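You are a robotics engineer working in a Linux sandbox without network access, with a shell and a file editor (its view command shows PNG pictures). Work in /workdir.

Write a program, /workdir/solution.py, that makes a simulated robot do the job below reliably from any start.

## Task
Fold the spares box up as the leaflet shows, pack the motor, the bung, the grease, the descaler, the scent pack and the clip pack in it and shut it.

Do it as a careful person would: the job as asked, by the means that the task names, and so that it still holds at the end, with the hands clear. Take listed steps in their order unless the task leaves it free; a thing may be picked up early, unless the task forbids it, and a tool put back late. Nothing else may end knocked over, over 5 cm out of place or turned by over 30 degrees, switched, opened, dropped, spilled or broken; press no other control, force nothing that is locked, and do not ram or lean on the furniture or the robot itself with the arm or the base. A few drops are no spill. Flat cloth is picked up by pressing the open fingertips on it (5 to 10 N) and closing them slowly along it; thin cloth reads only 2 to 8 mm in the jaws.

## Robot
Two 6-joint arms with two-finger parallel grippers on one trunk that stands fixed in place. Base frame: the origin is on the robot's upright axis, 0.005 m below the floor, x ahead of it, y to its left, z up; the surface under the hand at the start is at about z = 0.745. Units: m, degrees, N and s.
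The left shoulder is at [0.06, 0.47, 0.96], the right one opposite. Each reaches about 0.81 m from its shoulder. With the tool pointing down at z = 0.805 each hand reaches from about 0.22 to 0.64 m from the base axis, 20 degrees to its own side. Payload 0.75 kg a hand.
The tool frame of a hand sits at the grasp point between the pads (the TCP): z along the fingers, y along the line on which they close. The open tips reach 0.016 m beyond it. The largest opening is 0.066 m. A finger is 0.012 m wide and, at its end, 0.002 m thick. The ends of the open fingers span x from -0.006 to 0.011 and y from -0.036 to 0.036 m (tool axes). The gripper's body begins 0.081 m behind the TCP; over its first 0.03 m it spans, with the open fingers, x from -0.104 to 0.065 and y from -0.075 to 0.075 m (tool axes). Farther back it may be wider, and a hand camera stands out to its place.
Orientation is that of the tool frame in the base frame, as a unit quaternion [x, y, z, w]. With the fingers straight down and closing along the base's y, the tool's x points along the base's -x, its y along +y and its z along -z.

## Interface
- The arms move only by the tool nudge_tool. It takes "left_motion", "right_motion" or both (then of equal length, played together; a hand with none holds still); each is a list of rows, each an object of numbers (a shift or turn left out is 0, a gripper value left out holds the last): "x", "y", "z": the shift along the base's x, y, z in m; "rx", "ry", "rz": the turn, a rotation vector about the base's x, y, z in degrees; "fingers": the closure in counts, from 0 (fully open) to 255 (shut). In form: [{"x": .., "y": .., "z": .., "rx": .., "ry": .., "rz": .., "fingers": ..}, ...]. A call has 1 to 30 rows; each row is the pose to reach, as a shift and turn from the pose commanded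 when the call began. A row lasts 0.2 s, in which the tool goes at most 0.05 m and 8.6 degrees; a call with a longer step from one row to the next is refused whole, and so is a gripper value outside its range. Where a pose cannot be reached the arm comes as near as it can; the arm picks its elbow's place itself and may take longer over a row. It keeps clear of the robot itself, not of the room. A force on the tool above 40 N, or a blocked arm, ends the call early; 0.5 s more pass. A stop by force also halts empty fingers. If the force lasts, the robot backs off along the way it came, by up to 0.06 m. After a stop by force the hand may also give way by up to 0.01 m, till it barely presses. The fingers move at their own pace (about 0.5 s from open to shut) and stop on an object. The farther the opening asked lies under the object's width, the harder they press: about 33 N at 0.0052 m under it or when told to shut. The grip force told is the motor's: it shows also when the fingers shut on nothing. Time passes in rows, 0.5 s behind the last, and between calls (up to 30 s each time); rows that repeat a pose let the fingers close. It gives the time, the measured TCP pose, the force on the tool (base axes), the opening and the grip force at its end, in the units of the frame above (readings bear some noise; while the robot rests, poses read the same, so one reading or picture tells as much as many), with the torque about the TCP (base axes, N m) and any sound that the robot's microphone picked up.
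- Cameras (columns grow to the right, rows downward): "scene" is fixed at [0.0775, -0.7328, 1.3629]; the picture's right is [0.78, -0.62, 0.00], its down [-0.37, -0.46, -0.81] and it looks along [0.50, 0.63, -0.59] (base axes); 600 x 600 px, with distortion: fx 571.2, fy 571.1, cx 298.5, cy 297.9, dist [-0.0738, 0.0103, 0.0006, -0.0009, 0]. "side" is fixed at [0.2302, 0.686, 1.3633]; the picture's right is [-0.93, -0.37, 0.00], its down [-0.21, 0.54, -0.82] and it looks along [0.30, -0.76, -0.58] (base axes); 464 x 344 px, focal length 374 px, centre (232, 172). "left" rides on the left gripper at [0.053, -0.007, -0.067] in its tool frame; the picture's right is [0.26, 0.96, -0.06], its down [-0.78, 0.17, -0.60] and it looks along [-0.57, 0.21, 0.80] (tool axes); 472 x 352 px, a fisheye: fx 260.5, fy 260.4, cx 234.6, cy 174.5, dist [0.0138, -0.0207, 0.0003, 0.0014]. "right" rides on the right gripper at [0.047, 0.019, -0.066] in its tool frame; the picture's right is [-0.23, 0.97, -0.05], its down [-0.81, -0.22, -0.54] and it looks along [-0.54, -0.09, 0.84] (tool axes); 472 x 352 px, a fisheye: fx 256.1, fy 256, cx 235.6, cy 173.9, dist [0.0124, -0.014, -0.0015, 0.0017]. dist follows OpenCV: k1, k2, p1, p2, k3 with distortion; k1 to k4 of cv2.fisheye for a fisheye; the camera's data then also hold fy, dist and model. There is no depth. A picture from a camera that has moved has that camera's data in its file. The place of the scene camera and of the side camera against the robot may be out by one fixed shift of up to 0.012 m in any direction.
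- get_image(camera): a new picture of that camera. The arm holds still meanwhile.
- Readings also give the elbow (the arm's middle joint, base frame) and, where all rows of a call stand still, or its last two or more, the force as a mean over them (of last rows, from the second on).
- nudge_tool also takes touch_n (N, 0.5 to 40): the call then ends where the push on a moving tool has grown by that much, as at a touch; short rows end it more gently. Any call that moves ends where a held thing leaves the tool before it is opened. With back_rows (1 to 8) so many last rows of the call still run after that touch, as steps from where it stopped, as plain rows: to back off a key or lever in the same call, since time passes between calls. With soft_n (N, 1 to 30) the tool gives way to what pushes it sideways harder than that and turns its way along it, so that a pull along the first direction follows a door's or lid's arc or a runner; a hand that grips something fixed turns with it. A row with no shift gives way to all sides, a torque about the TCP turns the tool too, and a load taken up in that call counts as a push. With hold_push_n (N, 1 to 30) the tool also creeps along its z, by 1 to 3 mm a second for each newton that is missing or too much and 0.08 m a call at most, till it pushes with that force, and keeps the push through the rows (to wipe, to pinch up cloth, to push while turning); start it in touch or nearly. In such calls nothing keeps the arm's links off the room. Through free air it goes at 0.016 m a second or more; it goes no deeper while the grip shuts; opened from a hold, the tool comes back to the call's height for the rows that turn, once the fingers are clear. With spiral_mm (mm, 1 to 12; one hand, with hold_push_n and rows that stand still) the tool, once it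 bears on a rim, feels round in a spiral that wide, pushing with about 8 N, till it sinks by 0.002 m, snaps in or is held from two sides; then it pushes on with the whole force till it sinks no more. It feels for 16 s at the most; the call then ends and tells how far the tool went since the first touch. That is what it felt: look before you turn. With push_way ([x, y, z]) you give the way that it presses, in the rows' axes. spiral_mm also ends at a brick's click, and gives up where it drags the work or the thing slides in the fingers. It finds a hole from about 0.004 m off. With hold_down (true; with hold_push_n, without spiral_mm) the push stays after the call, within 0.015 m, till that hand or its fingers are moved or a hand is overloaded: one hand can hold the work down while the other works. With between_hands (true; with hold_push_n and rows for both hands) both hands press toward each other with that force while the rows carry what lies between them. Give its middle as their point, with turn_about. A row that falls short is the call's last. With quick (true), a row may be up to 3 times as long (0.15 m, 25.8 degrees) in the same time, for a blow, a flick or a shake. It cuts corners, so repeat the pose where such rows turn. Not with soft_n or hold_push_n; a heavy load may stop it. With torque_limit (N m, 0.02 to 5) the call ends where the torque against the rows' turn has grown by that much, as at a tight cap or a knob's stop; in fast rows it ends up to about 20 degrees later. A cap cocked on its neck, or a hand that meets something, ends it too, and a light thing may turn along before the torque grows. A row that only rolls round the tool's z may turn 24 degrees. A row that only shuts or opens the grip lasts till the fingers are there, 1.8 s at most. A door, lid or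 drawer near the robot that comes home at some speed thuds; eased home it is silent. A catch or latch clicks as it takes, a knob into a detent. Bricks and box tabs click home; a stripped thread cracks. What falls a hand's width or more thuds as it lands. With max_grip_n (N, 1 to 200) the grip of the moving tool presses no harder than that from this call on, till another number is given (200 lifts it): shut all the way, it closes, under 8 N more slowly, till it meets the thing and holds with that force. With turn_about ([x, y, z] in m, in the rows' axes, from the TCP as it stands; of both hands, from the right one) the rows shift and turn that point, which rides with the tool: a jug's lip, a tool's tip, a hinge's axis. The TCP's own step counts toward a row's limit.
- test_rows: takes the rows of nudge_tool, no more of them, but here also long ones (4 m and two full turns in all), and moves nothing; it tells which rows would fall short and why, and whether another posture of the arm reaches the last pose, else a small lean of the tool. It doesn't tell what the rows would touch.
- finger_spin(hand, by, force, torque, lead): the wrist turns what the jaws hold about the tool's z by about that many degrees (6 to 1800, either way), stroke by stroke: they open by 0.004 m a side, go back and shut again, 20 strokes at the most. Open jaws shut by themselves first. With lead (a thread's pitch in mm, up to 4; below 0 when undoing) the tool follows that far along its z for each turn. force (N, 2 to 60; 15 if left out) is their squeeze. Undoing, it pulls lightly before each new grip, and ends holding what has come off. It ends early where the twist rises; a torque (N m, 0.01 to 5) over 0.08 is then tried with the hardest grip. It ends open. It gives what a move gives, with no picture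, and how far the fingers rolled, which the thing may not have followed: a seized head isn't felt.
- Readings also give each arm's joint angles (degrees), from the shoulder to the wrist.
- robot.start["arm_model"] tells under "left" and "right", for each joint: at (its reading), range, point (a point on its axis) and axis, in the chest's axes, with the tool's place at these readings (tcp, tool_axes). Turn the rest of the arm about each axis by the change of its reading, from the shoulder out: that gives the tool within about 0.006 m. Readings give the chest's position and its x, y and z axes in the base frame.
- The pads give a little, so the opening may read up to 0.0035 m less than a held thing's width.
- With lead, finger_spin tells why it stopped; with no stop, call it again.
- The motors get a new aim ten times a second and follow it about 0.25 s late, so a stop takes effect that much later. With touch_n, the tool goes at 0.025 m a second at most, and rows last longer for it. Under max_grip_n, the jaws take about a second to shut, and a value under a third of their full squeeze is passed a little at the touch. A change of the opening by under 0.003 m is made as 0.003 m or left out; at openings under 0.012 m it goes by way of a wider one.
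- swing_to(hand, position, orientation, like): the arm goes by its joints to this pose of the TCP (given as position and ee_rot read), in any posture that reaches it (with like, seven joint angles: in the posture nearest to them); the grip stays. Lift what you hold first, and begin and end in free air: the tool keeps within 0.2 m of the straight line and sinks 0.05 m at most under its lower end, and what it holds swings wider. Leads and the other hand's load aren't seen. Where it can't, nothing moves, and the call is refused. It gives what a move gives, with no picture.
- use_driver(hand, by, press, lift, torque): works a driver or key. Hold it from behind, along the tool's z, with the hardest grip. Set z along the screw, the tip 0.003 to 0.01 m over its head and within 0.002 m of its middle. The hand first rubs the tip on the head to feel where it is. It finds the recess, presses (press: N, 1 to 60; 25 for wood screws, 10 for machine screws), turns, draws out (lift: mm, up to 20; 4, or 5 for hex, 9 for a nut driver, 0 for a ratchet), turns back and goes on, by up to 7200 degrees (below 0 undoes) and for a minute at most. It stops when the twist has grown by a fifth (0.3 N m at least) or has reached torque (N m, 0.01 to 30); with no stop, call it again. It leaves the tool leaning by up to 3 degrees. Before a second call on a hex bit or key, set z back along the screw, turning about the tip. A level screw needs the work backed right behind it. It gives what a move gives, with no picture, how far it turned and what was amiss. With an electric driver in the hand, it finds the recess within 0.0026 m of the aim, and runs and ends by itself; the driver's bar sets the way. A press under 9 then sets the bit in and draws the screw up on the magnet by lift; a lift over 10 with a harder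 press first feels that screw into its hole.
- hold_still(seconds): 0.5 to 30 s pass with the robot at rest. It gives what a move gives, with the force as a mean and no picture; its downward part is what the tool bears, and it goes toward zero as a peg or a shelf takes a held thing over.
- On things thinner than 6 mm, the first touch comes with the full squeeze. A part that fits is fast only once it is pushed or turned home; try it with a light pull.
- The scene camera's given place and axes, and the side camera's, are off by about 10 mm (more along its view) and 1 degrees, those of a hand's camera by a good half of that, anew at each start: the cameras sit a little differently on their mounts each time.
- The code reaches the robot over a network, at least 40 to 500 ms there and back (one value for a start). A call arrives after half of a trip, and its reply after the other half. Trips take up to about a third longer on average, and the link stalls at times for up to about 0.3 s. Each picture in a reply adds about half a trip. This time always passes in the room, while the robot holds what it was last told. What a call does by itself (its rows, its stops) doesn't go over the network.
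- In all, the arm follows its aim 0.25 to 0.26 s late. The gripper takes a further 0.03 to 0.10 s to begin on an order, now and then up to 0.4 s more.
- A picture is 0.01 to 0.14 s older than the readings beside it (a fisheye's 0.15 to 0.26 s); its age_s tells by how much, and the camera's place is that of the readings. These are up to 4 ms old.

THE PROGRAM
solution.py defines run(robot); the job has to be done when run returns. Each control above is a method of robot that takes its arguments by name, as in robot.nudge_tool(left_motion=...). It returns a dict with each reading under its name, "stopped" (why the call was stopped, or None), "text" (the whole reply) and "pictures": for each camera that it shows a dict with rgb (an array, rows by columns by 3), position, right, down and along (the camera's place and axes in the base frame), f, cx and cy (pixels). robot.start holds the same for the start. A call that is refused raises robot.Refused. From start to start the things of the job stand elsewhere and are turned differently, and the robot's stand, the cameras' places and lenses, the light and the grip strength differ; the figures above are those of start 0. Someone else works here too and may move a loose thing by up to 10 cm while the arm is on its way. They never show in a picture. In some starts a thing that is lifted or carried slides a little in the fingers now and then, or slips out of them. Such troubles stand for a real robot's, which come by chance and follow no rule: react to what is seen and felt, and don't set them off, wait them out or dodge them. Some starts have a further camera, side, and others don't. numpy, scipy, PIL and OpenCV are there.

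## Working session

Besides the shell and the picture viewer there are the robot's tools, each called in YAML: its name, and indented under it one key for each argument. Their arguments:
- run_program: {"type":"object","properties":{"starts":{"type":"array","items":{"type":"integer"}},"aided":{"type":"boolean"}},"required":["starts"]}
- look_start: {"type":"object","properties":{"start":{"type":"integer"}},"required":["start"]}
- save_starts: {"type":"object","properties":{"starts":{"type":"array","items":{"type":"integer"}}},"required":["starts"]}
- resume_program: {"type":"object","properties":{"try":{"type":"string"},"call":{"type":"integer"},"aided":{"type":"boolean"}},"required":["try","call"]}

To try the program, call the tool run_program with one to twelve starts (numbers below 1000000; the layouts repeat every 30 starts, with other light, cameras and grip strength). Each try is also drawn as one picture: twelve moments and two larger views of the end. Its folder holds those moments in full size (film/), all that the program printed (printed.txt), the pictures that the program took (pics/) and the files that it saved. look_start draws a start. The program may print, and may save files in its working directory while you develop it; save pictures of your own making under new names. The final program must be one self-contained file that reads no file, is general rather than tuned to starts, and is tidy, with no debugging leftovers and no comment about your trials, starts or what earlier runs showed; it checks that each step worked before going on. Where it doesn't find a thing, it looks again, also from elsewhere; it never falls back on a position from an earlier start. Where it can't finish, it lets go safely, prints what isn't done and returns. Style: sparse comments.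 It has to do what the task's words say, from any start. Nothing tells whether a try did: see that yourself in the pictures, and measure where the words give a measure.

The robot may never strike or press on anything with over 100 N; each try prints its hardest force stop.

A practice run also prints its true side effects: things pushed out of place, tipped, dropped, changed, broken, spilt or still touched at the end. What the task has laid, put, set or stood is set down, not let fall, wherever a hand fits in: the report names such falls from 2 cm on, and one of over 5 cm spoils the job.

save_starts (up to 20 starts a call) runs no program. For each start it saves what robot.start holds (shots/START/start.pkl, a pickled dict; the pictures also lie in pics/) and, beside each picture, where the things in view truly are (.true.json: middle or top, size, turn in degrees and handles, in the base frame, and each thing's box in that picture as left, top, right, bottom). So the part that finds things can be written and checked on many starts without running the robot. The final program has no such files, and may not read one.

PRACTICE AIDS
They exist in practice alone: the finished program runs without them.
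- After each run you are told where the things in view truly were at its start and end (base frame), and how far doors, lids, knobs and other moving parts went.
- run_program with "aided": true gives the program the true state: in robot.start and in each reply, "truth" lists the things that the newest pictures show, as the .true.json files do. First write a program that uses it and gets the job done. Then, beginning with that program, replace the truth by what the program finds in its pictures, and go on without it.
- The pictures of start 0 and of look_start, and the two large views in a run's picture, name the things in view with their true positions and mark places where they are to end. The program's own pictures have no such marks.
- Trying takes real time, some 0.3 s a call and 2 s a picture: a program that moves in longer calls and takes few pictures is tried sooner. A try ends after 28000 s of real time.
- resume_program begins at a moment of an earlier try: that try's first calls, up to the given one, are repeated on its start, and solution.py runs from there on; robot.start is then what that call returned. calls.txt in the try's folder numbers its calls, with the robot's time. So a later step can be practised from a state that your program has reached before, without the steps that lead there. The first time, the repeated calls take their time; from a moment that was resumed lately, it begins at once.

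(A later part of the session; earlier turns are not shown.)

View /workdir/tmp/c.png

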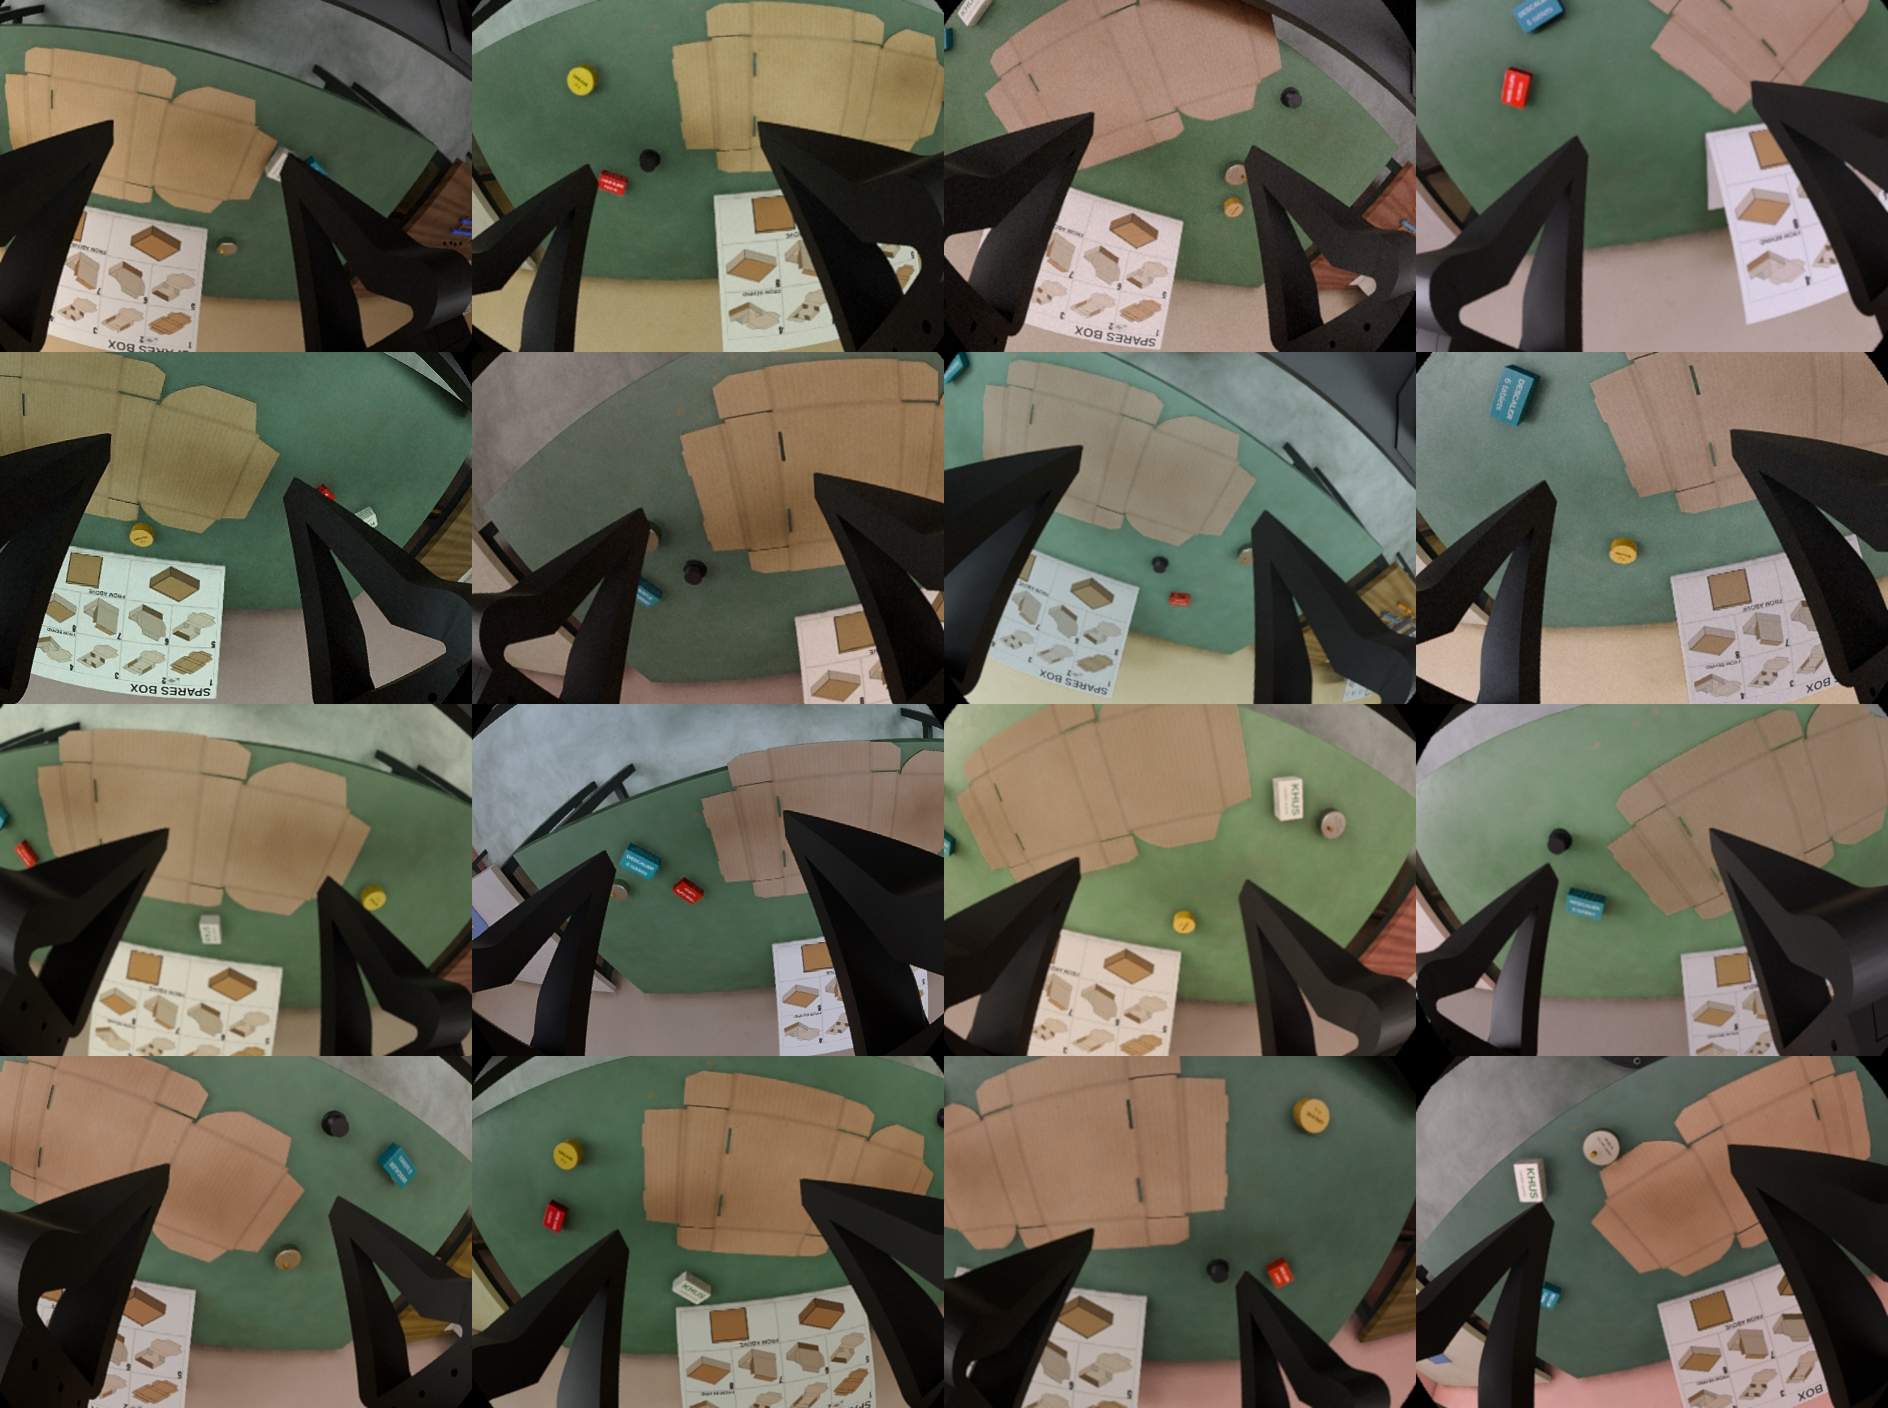

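```bash
cd /workdir && cat > solution.py <<'E'
import time, os, numpy as np
def show(tag, r, t0):
    print('##', tag, round(time.time()-t0,2), list(r.keys()) if isinstance(r, dict) else type(r))
    if isinstance(r, dict):
        print(r.get('text')); print('pics', list(r.get('pictures', {})))
        print('truth', r.get('truth'))
def run(robot):
    print(os.getcwd())
    print(robot.start.get('truth'))
    t=time.time(); r=robot.nudge_tool(left_motion=[{'z':-0.02},{'z':-0.04}]); show('nudge',r,t)
    t=time.time(); r=robot.get_image(camera='left'); show('img',r,t)
    t=time.time(); r=robot.hold_still(seconds=1); show('hold',r,t)
    t=time.time(); r=robot.test_rows(left_motion=[{'x':0.6}]); show('test',r,t)
    t=time.time(); r=robot.swing_to(hand='right',position=[0.4,-0.3,0.95],orientation=[0.7071,0.7071,0,0]); show('swing',r,t)
    t=time.time(); r=robot.get_image(camera='scene'); show('img',r,t)
    t=time.time(); r=robot.nudge_tool(right_motion=[{'fingers':255},{'fingers':255}]); show('nudge',r,t)
    t=time.time(); r=robot.get_image(camera='right'); show('img',r,t)
    t=time.time(); r=robot.get_image(camera='scene'); show('img',r,t)
E
```

```text
(no output)
```

run_program:
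  starts: [0]
  aided: true

```text
start 0: the program ran to its end; ended at 7 s after 9 calls; force stops 0; side effects: none; picture: runs/003_start0/film.png
truly, at the start (base frame, m): spares box middle [0.449, -0.099, 0.746], turned -7.0 degrees; motor middle [0.711, 0.199, 0.761], turned -169.0 degrees; spares box inside top [0.449, -0.097, 0.748], turned -7.0 degrees; bung middle [0.517, -0.365, 0.756], turned -32.0 degrees; grease middle [0.347, -0.419, 0.757], turned 35.0 degrees; descaler middle [0.472, 0.325, 0.757], turned -125.0 degrees; scent pack middle [0.461, 0.253, 0.758], turned -16.0 degrees; clip pack middle [0.549, -0.453, 0.753], turned 55.0 degrees; spares box left front ear middle [0.319, -0.191, 0.746], turned to -0.0 degrees (shut 90.0, open 0.0); spares box inner wall middle [0.428, -0.262, 0.746], turned to -0.0 degrees (shut 90.0, open 0.0); spares box wall top middle [0.432, -0.234, 0.746], turned to -0.0 degrees (shut 90.0, open 0.0); spares box front wall middle [0.436, -0.205, 0.746], turned to -0.0 degrees (shut 90.0, open 0.0); spares box left back ear middle [0.347, 0.022, 0.746], turned to 0.0 degrees (shut 90.0, open 0.0); spares box left lid wing middle [0.37, 0.125, 0.746], turned to 0.0 degrees (shut 90.0, open 0.0); spares box left side middle [0.333, -0.084, 0.746], turned to 0.0 degrees (shut 90.0, open 0.0); spares box right front ear middle [0.552, -0.22, 0.746], turned to -0.0 degrees (shut 90.0, open 0.0)
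truly, at the end (base frame, m): spares box middle [0.449, -0.099, 0.746], turned -7.0 degrees; motor middle [0.711, 0.199, 0.761], turned -169.0 degrees; spares box inside top [0.449, -0.097, 0.748], turned -7.0 degrees; bung middle [0.517, -0.365, 0.756], turned -32.0 degrees; grease middle [0.347, -0.419, 0.757], turned 35.0 degrees; descaler middle [0.472, 0.325, 0.757], turned -125.0 degrees; scent pack middle [0.461, 0.253, 0.758], turned -16.0 degrees; clip pack middle [0.549, -0.453, 0.753], turned 55.0 degrees; spares box inner wall middle [0.428, -0.262, 0.746], turned to -0.0 degrees (shut 90.0, open 0.0); spares box wall top middle [0.432, -0.234, 0.746], turned to -0.0 degrees (shut 90.0, open 0.0); spares box front wall middle [0.436, -0.205, 0.746], turned to -0.0 degrees (shut 90.0, open 0.0); spares box left front ear middle [0.319, -0.191, 0.746], turned to -0.0 degrees (shut 90.0, open 0.0); spares box right front ear middle [0.552, -0.22, 0.746], turned to -0.0 degrees (shut 90.0, open 0.0); spares box left back ear middle [0.347, 0.022, 0.746], turned to 0.0 degrees (shut 90.0, open 0.0); spares box left lid wing middle [0.37, 0.125, 0.746], turned to 0.0 degrees (shut 90.0, open 0.0); spares box left side middle [0.333, -0.084, 0.746], turned to 0.0 degrees (shut 90.0, open 0.0)
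truly, parts that move: spares box left front ear turns from 90 (shut) to 0 (open) degrees: -0 at the start, -0 to -0 on the way, -0 at the end; spares box inner wall turns from 90 (shut) to 0 (open) degrees: -0 at the start, -0 to -0 on the way, -0 at the end; spares box wall top turns from 90 (shut) to 0 (open) degrees: -0 at the start, -0 to -0 on the way, -0 at the end; spares box front wall turns from 90 (shut) to 0 (open) degrees: -0 at the start, -0 to -0 on the way, -0 at the end; spares box left back ear turns from 90 (shut) to 0 (open) degrees: 0 at the start, 0 to 0 on the way, 0 at the end; spares box left lid wing turns from 90 (shut) to 0 (open) degrees: 0 at the start, 0 to 0 on the way, 0 at the end; spares box left side turns from 90 (shut) to 0 (open) degrees: 0 at the start, 0 to 0 on the way, 0 at the end; spares box right front ear turns from 90 (shut) to 0 (open) degrees: -0 at the start, -0 to -0 on the way, -0 at the end
': [0.745, 0.776]}, {'name': 'spares box inside', 'top': [0.449, -0.097, 0.748], 'size': [0.156, 0.126], 'yaw': -7.0}, {'name': 'bung', 'centre': [0.517, -0.365, 0.756], 'size': [0.038, 0.038, 0.022], 'yaw': -32.0, 'tilt': 0, 'foot_top_z': [0.745, 0.767]}, {'name': 'grease', 'centre': [0.347, -0.419, 0.757], 'size': [0.045, 0.045, 0.023], 'yaw': 35.0, 'tilt': 0, 'foot_top_z': [0.745, 0.768]}, {'name': 'descaler', 'centre': [0.472, 0.325, 0.757], 'size': [0.06, 0.039, 0.023], 'yaw': -125.0, 'tilt': 0, 'foot_top_z': [0.745, 0.768]}, {'name': 'scent pack', 'centre': [0.461, 0.253, 0.758], 'size': [0.055, 0.034, 0.026], 'yaw': -16.0, 'tilt': 0, 'foot_top_z': [0.745, 0.771]}, {'name': 'clip pack', 'centre': [0.549, -0.453, 0.753], 'size': [0.052, 0.036, 0.017], 'yaw': 55.0, 'tilt': 0, 'foot_top_z': [0.745, 0.762]}, {'name': 'spares box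 inner wall', 'centre': [0.428, -0.262, 0.746], 'handles': [[0.426, -0.279, 0.746]], 'moves': 'turns', 'axis': [-0.99, 0.13, 0.0], 'pivot': [0.432, -0.237, 0.746], 'now': -0.0, 'shut_open': [90.0, 0.0]}, {'name': 'spares box wall top', 'centre': [0.432, -0.234, 0.746], 'moves': 'turns', 'axis': [-0.99, 0.13, 0.0], 'pivot': [0.432, -0.23, 0.746], 'now': -0.0, 'shut_open': [90.0, 0.0]}, {'name': 'spares box front wall', 'centre': [0.436, -0.205, 0.746], 'moves': 'turns', 'axis': [-0.99, 0.13, 0.0], 'pivot': [0.439, -0.18, 0.746], 'now': -0.0, 'shut_open': [90.0, 0.0]}, {'name': 'spares box left front ear', 'centre': [0.319, -0.191, 0.746], 'handles': [[0.327, -0.215, 0.746]], 'moves': 'turns', 'axis': [-0.99, 0.13, 0.0], 'pivot': [0.322, -0.162, 0.746], 'now': -0.0, 'shut_open': [90.0, 0.0]}, {'name': 'spares box right front ear', 'centre': [0.552, -0.22, 0.746], 'handles': [[0.545, -0.242, 0.746]], 'moves': 'turns', 'axis': [-0.99, 0.13, 0.0], 'pivot': [0.556, -0.191, 0.746], 'now': -0.0, 'shut_open': [90.0, 0.0]}, {'name': 'spares box left back ear', 'centre': [0.347, 0.022, 0.746], 'handles': [[0.359, 0.042, 0.746]], 'moves': 'turns', 'axis': [0.99, -0.13, 0.0], 'pivot': [0.342, -0.006, 0.746], 'now': 0.0, 'shut_open': [90.0, 0.0]}, {'name': 'spares box left lid wing', 'centre': [0.37, 0.125, 0.746], 'handles': [[0.356, 0.139, 0.746]], 'moves': 'turns', 'axis': [0.13, 0.99, 0.0], 'pivot': [0.389, 0.12, 0.746], 'now': 0.0, 'shut_open': [90.0, 0.0]}, {'name': 'spares box left side', 'centre': [0.333, -0.084, 0.746], 'moves': 'turns', 'axis': [0.13, 0.99, 0.0], 'pivot': [0.358, -0.087, 0.746], 'now': 0.0, 'shut_open': [90.0, 0.0]}]
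```

```bash
cd /workdir && ls -R runs/003_start0 && cat runs/003_start0/calls.txt && cut -c1-900 runs/003_start0/printed.txt | grep -v '^truth \[' | grep -v "^\[{"; grep -c '^truth \[' runs/003_start0/printed.txt
```

```text
runs/003_start0:
calls.txt
film
film.png
pics
printed.txt
solution.py

runs/003_start0/film:
00_0s.png
01_0s.png
02_5s.png
03_5s.png
04_5s.png
05_5s.png
06_7s.png
07_7s.png
08_7s.png
09_7s.png
10_7s.png
11_7s.png

runs/003_start0/pics:
000_left.json
000_left.png
000_right.json
000_right.png
000_scene.json
000_scene.png
000_side.json
000_side.png
002_left.json
002_left.png
006_scene.json
006_scene.png
008_right.json
008_right.png
009_scene.json
009_scene.png
1 1.0 s nudge_tool
2 1.1 s get_image
3 2.9 s hold_still
4 3.0 s test_rows
5 4.9 s swing_to
6 5.0 s get_image
7 6.3 s nudge_tool
8 6.5 s get_image
9 6.7 s get_image
/workdir/runs/003_start0
## nudge 0.55 ['stopped', 'text', 'time_s', 'left_position', 'left_ee_rot', 'left_force', 'left_wrist_torque', 'left_opening', 'left_gripper_force', 'left_joint angles', 'left_elbow', 'right_position', 'right_ee_rot', 'right_force', 'right_wrist_torque', 'right_opening', 'right_gripper_force', 'right_joint angles', 'right_elbow', "left joints allow a turn about the tool's z of", 'chest position', 'chest axes', 'truth', 'pictures']
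time_s: 1.0
left_position: [0.2734, 0.0939, 1.0257]
left_ee_rot: [0.002, 1.0, 0.012, -0.008]
left_force: [4.3, -8.2, 3.0]
left_wrist_torque: [0.05, 0.03, 0.0]
left_opening: 0.066
left_gripper_force: 0.1
left_joint angles: [60.4, 15.7, 0.0, 75.7, 0.1, 90.3, 60.1]
left_elbow: [0.128, 0.3499, 1.2332]
right_position: [0.3414, -0.2423, 1.0506]
right_ee_rot: [-0.001, 1.0, -0.006, -0.007]
right_force: [-0.8, -1.0, -0.3]
right_wrist_torque: [0.08, -0.03, 0.07]
right_opening: 0.066
right_gripper_force: 0.1
right_joint angles: [39.0, 1.2, 0.0, 90.3, 0.0, 89.6, 38.8]
right_elbow: [0.111, -0.4281, 1.2589]
left joints allow a turn about the tool's z of: [230.0, -110.0]
chest position: [-0.0001, 0.0001, 0.96]
chest axes: [[1.0, 0.0, 0.0], [0.0, 1.0, 0.0], [0.0, 0.0, 1.0]]
pics []
## img 0.67 ['stopped', 'text', 'taken', 'truth', 'pictures']
taken
pics ['left']
## hold 0.79 ['stopped', 'text', 'time_s', 'left_position', 'left_ee_rot', 'left_force', 'left_mean force', 'left_wrist_torque', 'left_opening', 'left_gripper_force', 'left_joint angles', 'left_elbow', 'right_position', 'right_ee_rot', 'right_force', 'right_mean force', 'right_wrist_torque', 'right_opening', 'right_gripper_force', 'right_joint angles', 'right_elbow', 'chest position', 'chest axes', 'truth', 'pictures']
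time_s: 2.9
left_position: [0.2737, 0.0939, 1.0247]
left_ee_rot: [0.002, 1.0, 0.012, -0.008]
left_force: [5.2, -7.8, 2.7]
left_mean force: [4.3, -8.02, 2.55]
left_wrist_torque: [0.08, 0.1, -0.02]
left_opening: 0.066
left_gripper_force: 0.0
left_joint angles: [60.4, 15.7, 0.0, 75.9, 0.1, 90.1, 60.1]
left_elbow: [0.128, 0.3499, 1.2332]
right_position: [0.3414, -0.2423, 1.0506]
right_ee_rot: [-0.001, 1.0, -0.006, -0.007]
right_force: [-1.3, -1.1, -0.9]
right_mean force: [-0.64, -1.41, -1.05]
right_wrist_torque: [0.1, -0.06, 0.02]
right_opening: 0.066
right_gripper_force: 0.1
right_joint angles: [39.0, 1.2, 0.0, 90.3, 0.0, 89.6, 38.8]
right_elbow: [0.111, -0.4281, 1.2589]
chest position: [-0.0001, 0.0001, 0.96]
chest axes: [[1.0, 0.0, 0.0], [0.0, 1.0, 0.0], [0.0, 0.0, 1.0]]
pics []
## test 0.15 ['stopped', 'text', 'left hand would fall short', 'truth', 'pictures']
left hand would fall short: row 1 (row 1: the arm is stretched; short by 0.425 m and 0.0 degrees; no clear posture reaches the last pose from here)
pics []
## swing 0.93 ['stopped', 'text', 'time_s', 'left_position', 'left_ee_rot', 'left_force', 'left_wrist_torque', 'left_opening', 'left_gripper_force', 'left_joint angles', 'left_elbow', 'right_position', 'right_ee_rot', 'right_force', 'right_wrist_torque', 'right_opening', 'right_gripper_force', 'right_joint angles', 'right_elbow', 'chest position', 'chest axes', 'truth', 'pictures']
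time_s: 4.9
left_position: [0.2737, 0.0939, 1.0247]
left_ee_rot: [0.002, 1.0, 0.012, -0.008]
left_force: [4.2, -8.5, 2.1]
left_wrist_torque: [0.07, 0.06, 0.02]
left_opening: 0.066
left_gripper_force: 0.1
left_joint angles: [60.4, 15.7, 0.0, 75.9, 0.1, 90.1, 60.1]
left_elbow: [0.128, 0.3499, 1.2332]
right_position: [0.398, -0.2986, 0.9478]
right_ee_rot: [0.702, 0.712, -0.005, -0.002]
right_force: [0.6, 0.0, 3.1]
right_wrist_torque: [-0.09, 0.05, 0.14]
right_opening: 0.066
right_gripper_force: 0.0
right_joint angles: [26.8, 7.6, 0.0, 102.3, 0.1, 70.7, 115.9]
right_elbow: [0.1481, -0.425, 1.2491]
chest position: [-0.0001, 0.0001, 0.96]
chest axes: [[1.0, 0.0, 0.0], [0.0, 1.0, 0.0], [0.0, 0.0, 1.0]]
pics []
## img 0.67 ['stopped', 'text', 'taken', 'truth', 'pictures']
taken
pics ['scene']
## nudge 0.64 ['stopped', 'text', 'time_s', 'left_position', 'left_ee_rot', 'left_force', 'left_mean force', 'left_wrist_torque', 'left_opening', 'left_gripper_force', 'left_joint angles', 'left_elbow', 'right_position', 'right_ee_rot', 'right_force', 'right_mean force', 'right_wrist_torque', 'right_opening', 'right_gripper_force', 'right_joint angles', 'right_elbow', "right joints allow a turn about the tool's z of", 'chest position', 'chest axes', 'truth', 'pictures']
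time_s: 6.3
left_position: [0.2737, 0.0939, 1.0247]
left_ee_rot: [0.002, 1.0, 0.012, -0.008]
left_force: [3.9, -7.9, 2.3]
left_mean force: [4.38, -8.18, 2.35]
left_wrist_torque: [0.05, 0.11, 0.0]
left_opening: 0.066
left_gripper_force: 0.0
left_joint angles: [60.4, 15.7, 0.0, 75.9, 0.1, 90.1, 60.1]
left_elbow: [0.128, 0.3499, 1.2332]
right_position: [0.3981, -0.2996, 0.9461]
right_ee_rot: [0.703, 0.711, -0.006, -0.001]
right_force: [1.1, 0.2, 2.0]
right_mean force: [0.73, 0.39, 2.58]
right_wrist_torque: [0.01, 0.13, 0.09]
right_opening: 0.0
right_gripper_force: 25.3
right_joint angles: [26.8, 7.7, 0.0, 102.4, -0.1, 70.5, 116.1]
right_elbow: [0.149, -0.4252, 1.2491]
right joints allow a turn about the tool's z of: [50.0, -290.0]
chest position: [-0.0001, 0.0001, 0.96]
chest axes: [[1.0, 0.0, 0.0], [0.0, 1.0, 0.0], [0.0, 0.0, 1.0]]
pics []
## img 0.58 ['stopped', 'text', 'taken', 'truth', 'pictures']
taken
pics ['right']
## img 0.73 ['stopped', 'text', 'taken', 'truth', 'pictures']
taken
pics ['scene']
9
```

View /workdir/runs/003_start0/film.png

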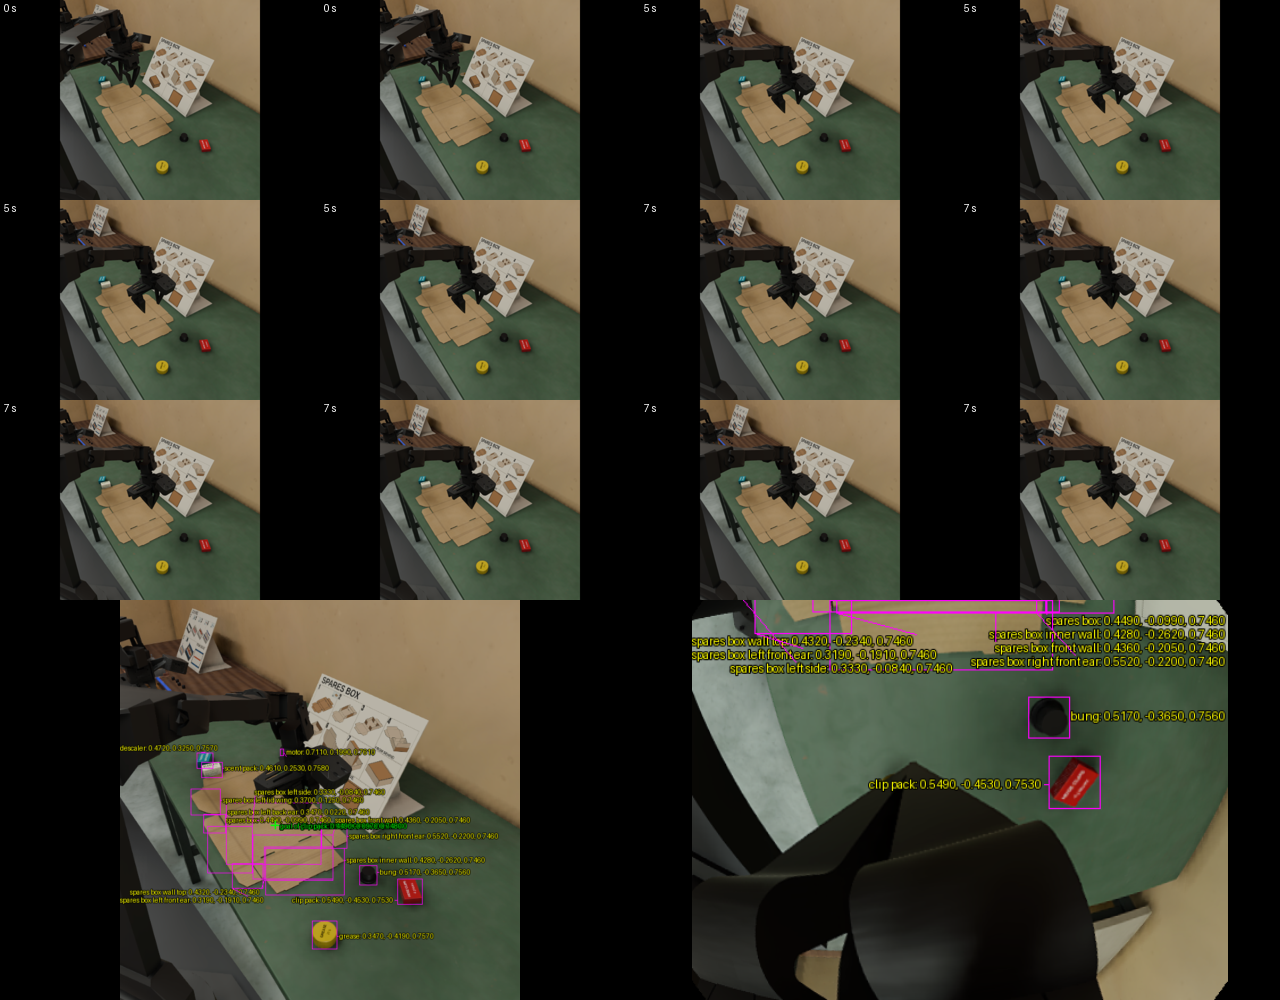

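```bash
cd /workdir && mkdir -p src dev && cat > src/a_geom.py <<'E'
import cv2
import numpy as np
from scipy import ndimage
from scipy.optimize import least_squares
from scipy.spatial.transform import Rotation

MM = 0.001
EX, EY, EZ = np.eye(3)


def unit(v):
    v = np.asarray(v, float)
    return v / np.maximum(np.linalg.norm(v, axis=-1, keepdims=True), 1e-12)


def rot(axis, degrees):
    return cv2.Rodrigues(unit(axis) * np.radians(degrees))[0]


def rotvec(R):
    return Rotation.from_matrix(R).as_rotvec()


def frame(R=None, p=(0, 0, 0)):
    T = np.eye(4)
    if R is not None:
        T[:3, :3] = R
    T[:3, 3] = p
    return T


def twist(v):
    return frame(cv2.Rodrigues(np.asarray(v[3:6], float))[0], v[:3])


def inv(T):
    return frame(T[:3, :3].T, -T[:3, :3].T @ T[:3, 3])


def apply(T, points):
    return np.asarray(points, float) @ T[:3, :3].T + T[:3, 3]


def hinge(point, axis, degrees):
    R = rot(axis, degrees)
    return frame(R, point - R @ point)


class Picture:
    """An image with its lens model and the camera pose that came with it."""

    def __init__(self, data):
        self.rgb = np.ascontiguousarray(data["rgb"], np.uint8)
        self.h, self.w = self.rgb.shape[:2]
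        self.f = np.array([data["f"], data.get("fy", data["f"])], float)
        self.c = np.array([data["cx"], data["cy"]], float)
        self.fisheye = data.get("model") == "fisheye"
        self.k = np.zeros(5)
        if data.get("dist") is not None:
            self.k[:len(data["dist"])] = data["dist"]
        u, _, vt = np.linalg.svd(np.column_stack([data["right"], data["down"], data["along"]]))
        self.pose = frame(u @ vt, data["position"])

    def _distort(self, xy):
        k1, k2, p1, p2, k3 = self.k
        x, y = xy[..., 0], xy[..., 1]
        r2 = np.minimum(x * x + y * y, 2.0)
        g = 1 + r2 * (k1 + r2 * (k2 + r2 * k3))
        return np.stack([x * g + 2 * p1 * x * y + p2 * (r2 + 2 * x * x),
                         y * g + p1 * (r2 + 2 * y * y) + 2 * p2 * x * y], -1)

    def _bend(self, t):
        k, t2 = self.k, np.minimum(t * t, 2.0)
        return 1 + t2 * (k[0] + t2 * (k[1] + t2 * (k[2] + t2 * k[3])))

    def pixels(self, local):
        """Pixels of points given in the camera's own frame."""
        if self.fisheye:
            r = np.maximum(np.hypot(local[..., 0], local[..., 1]), 1e-9)
            t = np.arctan2(r, local[..., 2])
            xy = local[..., :2] * (t * self._bend(t) / r)[..., None]
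        else:
            xy = self._distort(local[..., :2] / np.maximum(local[..., 2:], 1e-3))
        return xy * self.f + self.c

    def rays(self, uv):
        """Unit rays of pixels in the camera's own frame."""
        xy = (np.asarray(uv, float) - self.c) / self.f
        if self.fisheye:
            r = np.maximum(np.hypot(xy[..., 0], xy[..., 1]), 1e-9)
            t = r
            for _ in range(6):
                t = r / self._bend(t)
            return np.concatenate([xy * (np.sin(t) / r)[..., None], np.cos(t)[..., None]], -1)
        g = xy
        for _ in range(8):
            g = g + xy - self._distort(g)
        return unit(np.concatenate([g, np.ones_like(g[..., :1])], -1))

    def project(self, points, pose=None):
        return self.pixels(apply(inv(self.pose if pose is None else pose), points))

    def on_level(self, uv, z):
        d = self.rays(uv) @ self.pose[:3, :3].T
        return self.pose[:3, 3] + d * ((z - self.pose[2, 3]) / np.minimum(d[..., 2:], -1e-3))

    def inside(self, uv, margin=2):
        return ((uv[..., 0] >= margin) & (uv[..., 0] <= self.w - 1 - margin)
                & (uv[..., 1] >= margin) & (uv[..., 1] <= self.h - 1 - margin))


def sample(image, uv):
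    uv = np.asarray(uv, np.float32)
    grid = uv if uv.ndim == 3 else uv.reshape(-1, 1, 2)
    out = cv2.remap(image, grid[..., 0], grid[..., 1], cv2.INTER_LINEAR, borderMode=cv2.BORDER_CONSTANT)
    return out.reshape(uv.shape[:-1] + image.shape[2:])
E
cat > dev/util.py <<'E'
import sys,json,glob,pickle,os
sys.path.insert(0,'/workdir/src')
for _f in sorted(glob.glob('/workdir/src/[a-z]_*.py')):
    exec(compile(open(_f).read(),_f,'exec'))
np.set_printoptions(precision=3,suppress=True,linewidth=200)
def truth(i):
    d={}
    for f in glob.glob(f'/workdir/shots/{i}/pics/*.true.json'):
        for t in json.load(open(f))['things']:
            t.pop('box',None); d[t['name']]=t
    return d
def start(i): return pickle.load(open(f'/workdir/shots/{i}/start.pkl','rb'))
def true_box(d):
    b=d['spares box']
    return frame(rot(EZ,b['yaw']),b['centre'])
def loadpic(path):
    d=json.load(open(path[:-4]+'.json')); d['rgb']=cv2.imread(path)[...,::-1]
    return Picture(d)
def tile(ims,n):
    ims=list(ims)
    while len(ims)%n: ims.append(ims[0]*0)
    return np.vstack([np.hstack(ims[i:i+n]) for i in range(0,len(ims),n)])
def save(name,rgb): cv2.imwrite('/workdir/tmp/'+name+'.png',np.ascontiguousarray(rgb[...,::-1]) if rgb.ndim==3 else rgb)
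E
cat > dev/rect.py <<'E'
exec(open('/workdir/dev/util.py').read())
ims=[]
for i in (5,16,22):
    p=Picture(start(i)['pictures']['scene']);B=true_box(truth(i))
    s=3
    X,Y=np.meshgrid(np.arange(-170*s,170*s)/s,np.arange(-220*s,350*s)/s)
    P=apply(B,np.stack([X,Y,X*0+1.5],-1)*MM)
    ims.append(sample(p.rgb,p.project(P)))
save('a',cv2.resize(np.hstack(ims),None,fx=.62,fy=.62,interpolation=cv2.INTER_AREA))
E
python3 dev/rect.py
```

```text
(no output)
```

View /workdir/tmp/a.png

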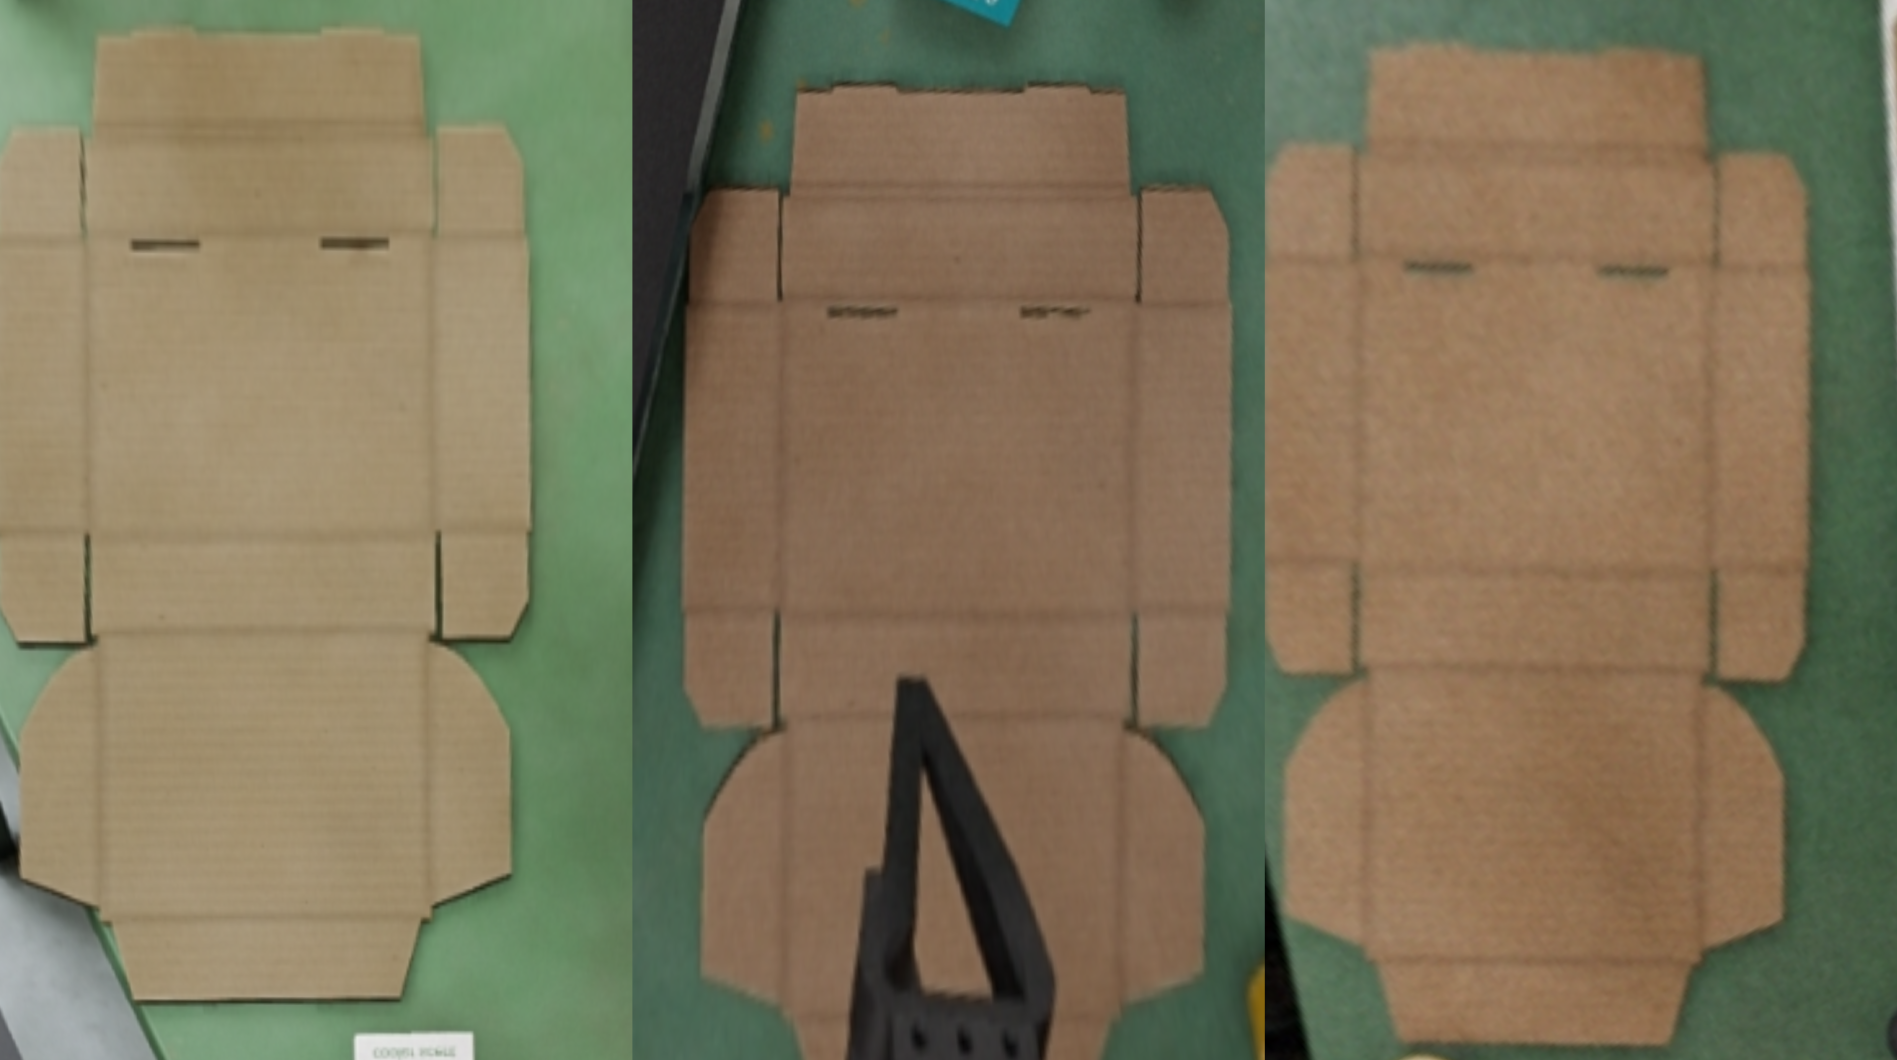

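```bash
cd /workdir && cat > src/b_kin.py <<'E'
SHOULDER = np.array([0.06, 0.47, 0.96])
UPPER_ARM = np.array([0.05955, 0.0, 0.3])
FOREARM, WRIST = 0.3, 0.1997
JOINT_RANGE = np.radians([[-175, 175], [-104, 70], [2, 178], [-175, 175], [-105, 126], [-175, 175]])
SIDE = {"left": 1, "right": -1}


def _ry(a):
    c, s = np.cos(a), np.sin(a)
    return np.array([[c, 0, s], [0, 1, 0], [-s, 0, c]])


def _rz(a):
    c, s = np.cos(a), np.sin(a)
    return np.array([[c, -s, 0], [s, c, 0], [0, 0, 1]])


def joints_of(reading, hand):
    """The six moving joints in radians, with the same senses for both arms."""
    q = np.radians(np.delete(np.array(reading[hand + "_joint angles"], float), 2))
    return q * [-SIDE[hand], 1, 1, -SIDE[hand], 1, -SIDE[hand]]


def chain(hand, q):
    """Tool pose, and a point and the axis of each joint."""
    shoulder = SHOULDER * [1, SIDE[hand], 1]
    R2 = _rz(q[0]) @ _ry(q[1])
    elbow = shoulder + R2 @ UPPER_ARM
    R3 = R2 @ _ry(q[2])
    wrist = elbow + R3[:, 2] * FOREARM
    R5 = R3 @ _rz(q[3]) @ _ry(q[4])
    tool = frame(R5 @ _rz(q[5]), wrist + R5[:, 2] * WRIST)
    points = np.array([shoulder, shoulder, elbow, wrist, wrist, wrist])
    axes = np.array([EZ, R2[:, 1], R2[:, 1], R3[:, 2], R5[:, 1], R5[:, 2]])
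    return tool, points, axes


def solve_arm(hand, T, near=None):
    """Joint angles for a tool pose, and the reach that is left in metres."""
    d = T[:3, 3] - T[:3, 2] * WRIST - SHOULDER * [1, SIDE[hand], 1]
    span, upper = np.linalg.norm(d), np.linalg.norm(UPPER_ARM)
    crook = np.arctan2(UPPER_ARM[0], UPPER_ARM[2])
    at_shoulder = np.arccos(np.clip((upper ** 2 + span ** 2 - FOREARM ** 2) / (2 * upper * span), -1, 1))
    at_elbow = np.arccos(np.clip((upper ** 2 + FOREARM ** 2 - span ** 2) / (2 * upper * FOREARM), -1, 1))
    q = [np.arctan2(d[1], d[0]), np.arctan2(np.hypot(d[0], d[1]), d[2]) - at_shoulder - crook,
         np.pi - at_elbow + crook]
    W = (_rz(q[0]) @ _ry(q[1] + q[2])).T @ T[:3, :3]
    q = np.array(q + [np.arctan2(W[1, 2], W[0, 2]), np.arccos(np.clip(W[2, 2], -1, 1)),
                      np.arctan2(W[2, 1], -W[2, 0])])
    if near is not None:
        options = [o - 2 * np.pi * np.round((o - near) / (2 * np.pi))
                   for o in (q, q * [1, 1, 1, 1, -1, 1] + [0, 0, 0, np.pi, 0, np.pi])]
        q = min(options, key=lambda o: np.abs(o - near).sum())
    return q, upper + FOREARM - span


def aim(z, x):
    """Tool orientation with its fingers along z and its camera side toward x."""
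    z = unit(z)
    y = unit(np.cross(z, x))
    return np.column_stack([np.cross(y, z), y, z])
E
cat > dev/harness.py <<'E'
import pickle as _pk, time as _time, traceback as _tb


class Logged:
    def __init__(self, robot):
        self._r = robot; self.start = robot.start; self.Refused = robot.Refused
        self.log = [('start', {}, self._strip(robot.start))]; self.truth = {}; self.n = 0
        self._note(robot.start)

    def _strip(self, r):
        r = dict(r); r['pictures'] = {c: {k: v for k, v in p.items() if k != 'rgb'} for c, p in r.get('pictures', {}).items()}
        return r

    def _note(self, r):
        if r.get('pictures'):
            self.fresh = {t['name'].replace('spares box ', ''): t for t in r.get('truth') or []}
            self.truth.update(self.fresh)

    def __getattr__(self, name):
        f = getattr(self._r, name)
        def g(**kw):
            self.n += 1
            try:
                r = f(**kw)
            except self.Refused as e:
                self.log.append((name, kw, {'refused': str(e)})); print('REFUSED', self.n, name, e); raise
            self.log.append((name, kw, self._strip(r))); self._note(r)
            return r
        return g


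def run(robot):
    r = Logged(robot); t = _time.time()
    np.set_printoptions(precision=1, suppress=True, linewidth=200)
    try:
        experiment(r)
    except Exception:
        print(_tb.format_exc())
    finally:
        _pk.dump(r.log, open('log.pkl', 'wb'))
        print('real time', round(_time.time() - t))
E
cat > dev/build.sh <<'E'
#!/bin/bash
cd /workdir
for f in src/[a-z]_*.py; do cat $f; printf '\n\n'; done > solution.py
if [ -n "$1" ]; then cat dev/harness.py "$@" >> solution.py; else python3 - <<'P'
s=open('/workdir/solution.py').read().rstrip()+'\n'; open('/workdir/solution.py','w').write(s)
P
fi
python3 -m py_compile solution.py
E
chmod +x dev/build.sh
python3 - <<'E'
exec(open('/workdir/dev/util.py').read())
for i in range(0,30,6):
    s=start(i)
    for h in SIDE:
        q=joints_of(s,h);T=chain(h,q)[0]
        print((T[:3,3]-s[h+'_position'])*1000,np.degrees(rotvec(T[:3,:3].T@Rotation.from_quat(s[h+'_ee_rot']).as_matrix())),np.abs(solve_arm(h,T)[0]-q).max().round(6))
E
cat > dev/e1.py <<'E'
def experiment(robot):
    rng = np.random.default_rng(1)
    b = np.array(robot.truth['spares box']['centre'])
    def swing(h, T):
        return robot.swing_to(hand=h, position=T[:3, 3].tolist(), orientation=Rotation.from_matrix(T[:3, :3]).as_quat().tolist())
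    for h, o in (('right', 'left'), ('left', 'right')):
        swing(o, frame(aim(-EZ, -EX), [0.33, SIDE[o] * 0.5, 1.0]))
        n = 0
        while n < 30:
            target = b + [rng.uniform(-.08, .05), rng.uniform(-.1, .2), 0]
            tilt = rng.uniform(0, 55); az = rng.uniform(-70, 70) - SIDE[h] * 55
            z = rot(EZ, az) @ np.array([np.sin(np.radians(tilt)), 0, -np.cos(np.radians(tilt))])
            R = aim(z, rot(EZ, az + rng.uniform(-150, 150)) @ -EX)
            view = R @ unit([-0.7, 0, 0.7])
            if view[2] > -0.4: continue
            hgt = rng.uniform(0.17, 0.33)
            p = target - view * hgt / -view[2] - R @ np.array([0.05, 0, -0.065])
            T = frame(R, p); q, left = solve_arm(h, T)
            if left < 0.01 or (q < JOINT_RANGE[:, 0] + .1).any() or (q > JOINT_RANGE[:, 1] - .1).any() or abs(q[3]) > 1.6: continue
            if not 0.28 < p[0] < 0.54 or p[2] < b[2] + 0.10: continue
            try:
                swing(h, T)
            except robot.Refused:
                n += 1; continue
            robot.hold_still(seconds=0.5)
            robot.get_image(camera=h); n += 1
E
dev/build.sh dev/e1.py
```

```text
[-0.694 -0.18  -0.066] [ 0.021 -0.093 -0.084] 0.0
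[-0.083 -0.189  0.571] [-0.041 -0.002  0.083] 0.0
[ 0.074 -0.244  0.164] [-0.035 -0.05   0.028] 0.0
[-0.107  0.026 -0.19 ] [ 0.076 -0.012  0.055] 0.0
[-0.523 -0.101  0.179] [-0.016 -0.041 -0.057] 0.0
[-0.623  0.431  0.004] [ 0.077 -0.106  0.149] 0.0
[-0.308  0.118  0.152] [-0.028 -0.024  0.043] 0.0
[-0.576  0.285 -0.001] [-0.009 -0.114  0.057] 0.0
[-0.002 -0.065 -0.369] [-0.021 -0.016 -0.071] 0.0
[-0.083 -0.277  0.187] [-0.062 -0.054 -0.029] 0.0
```

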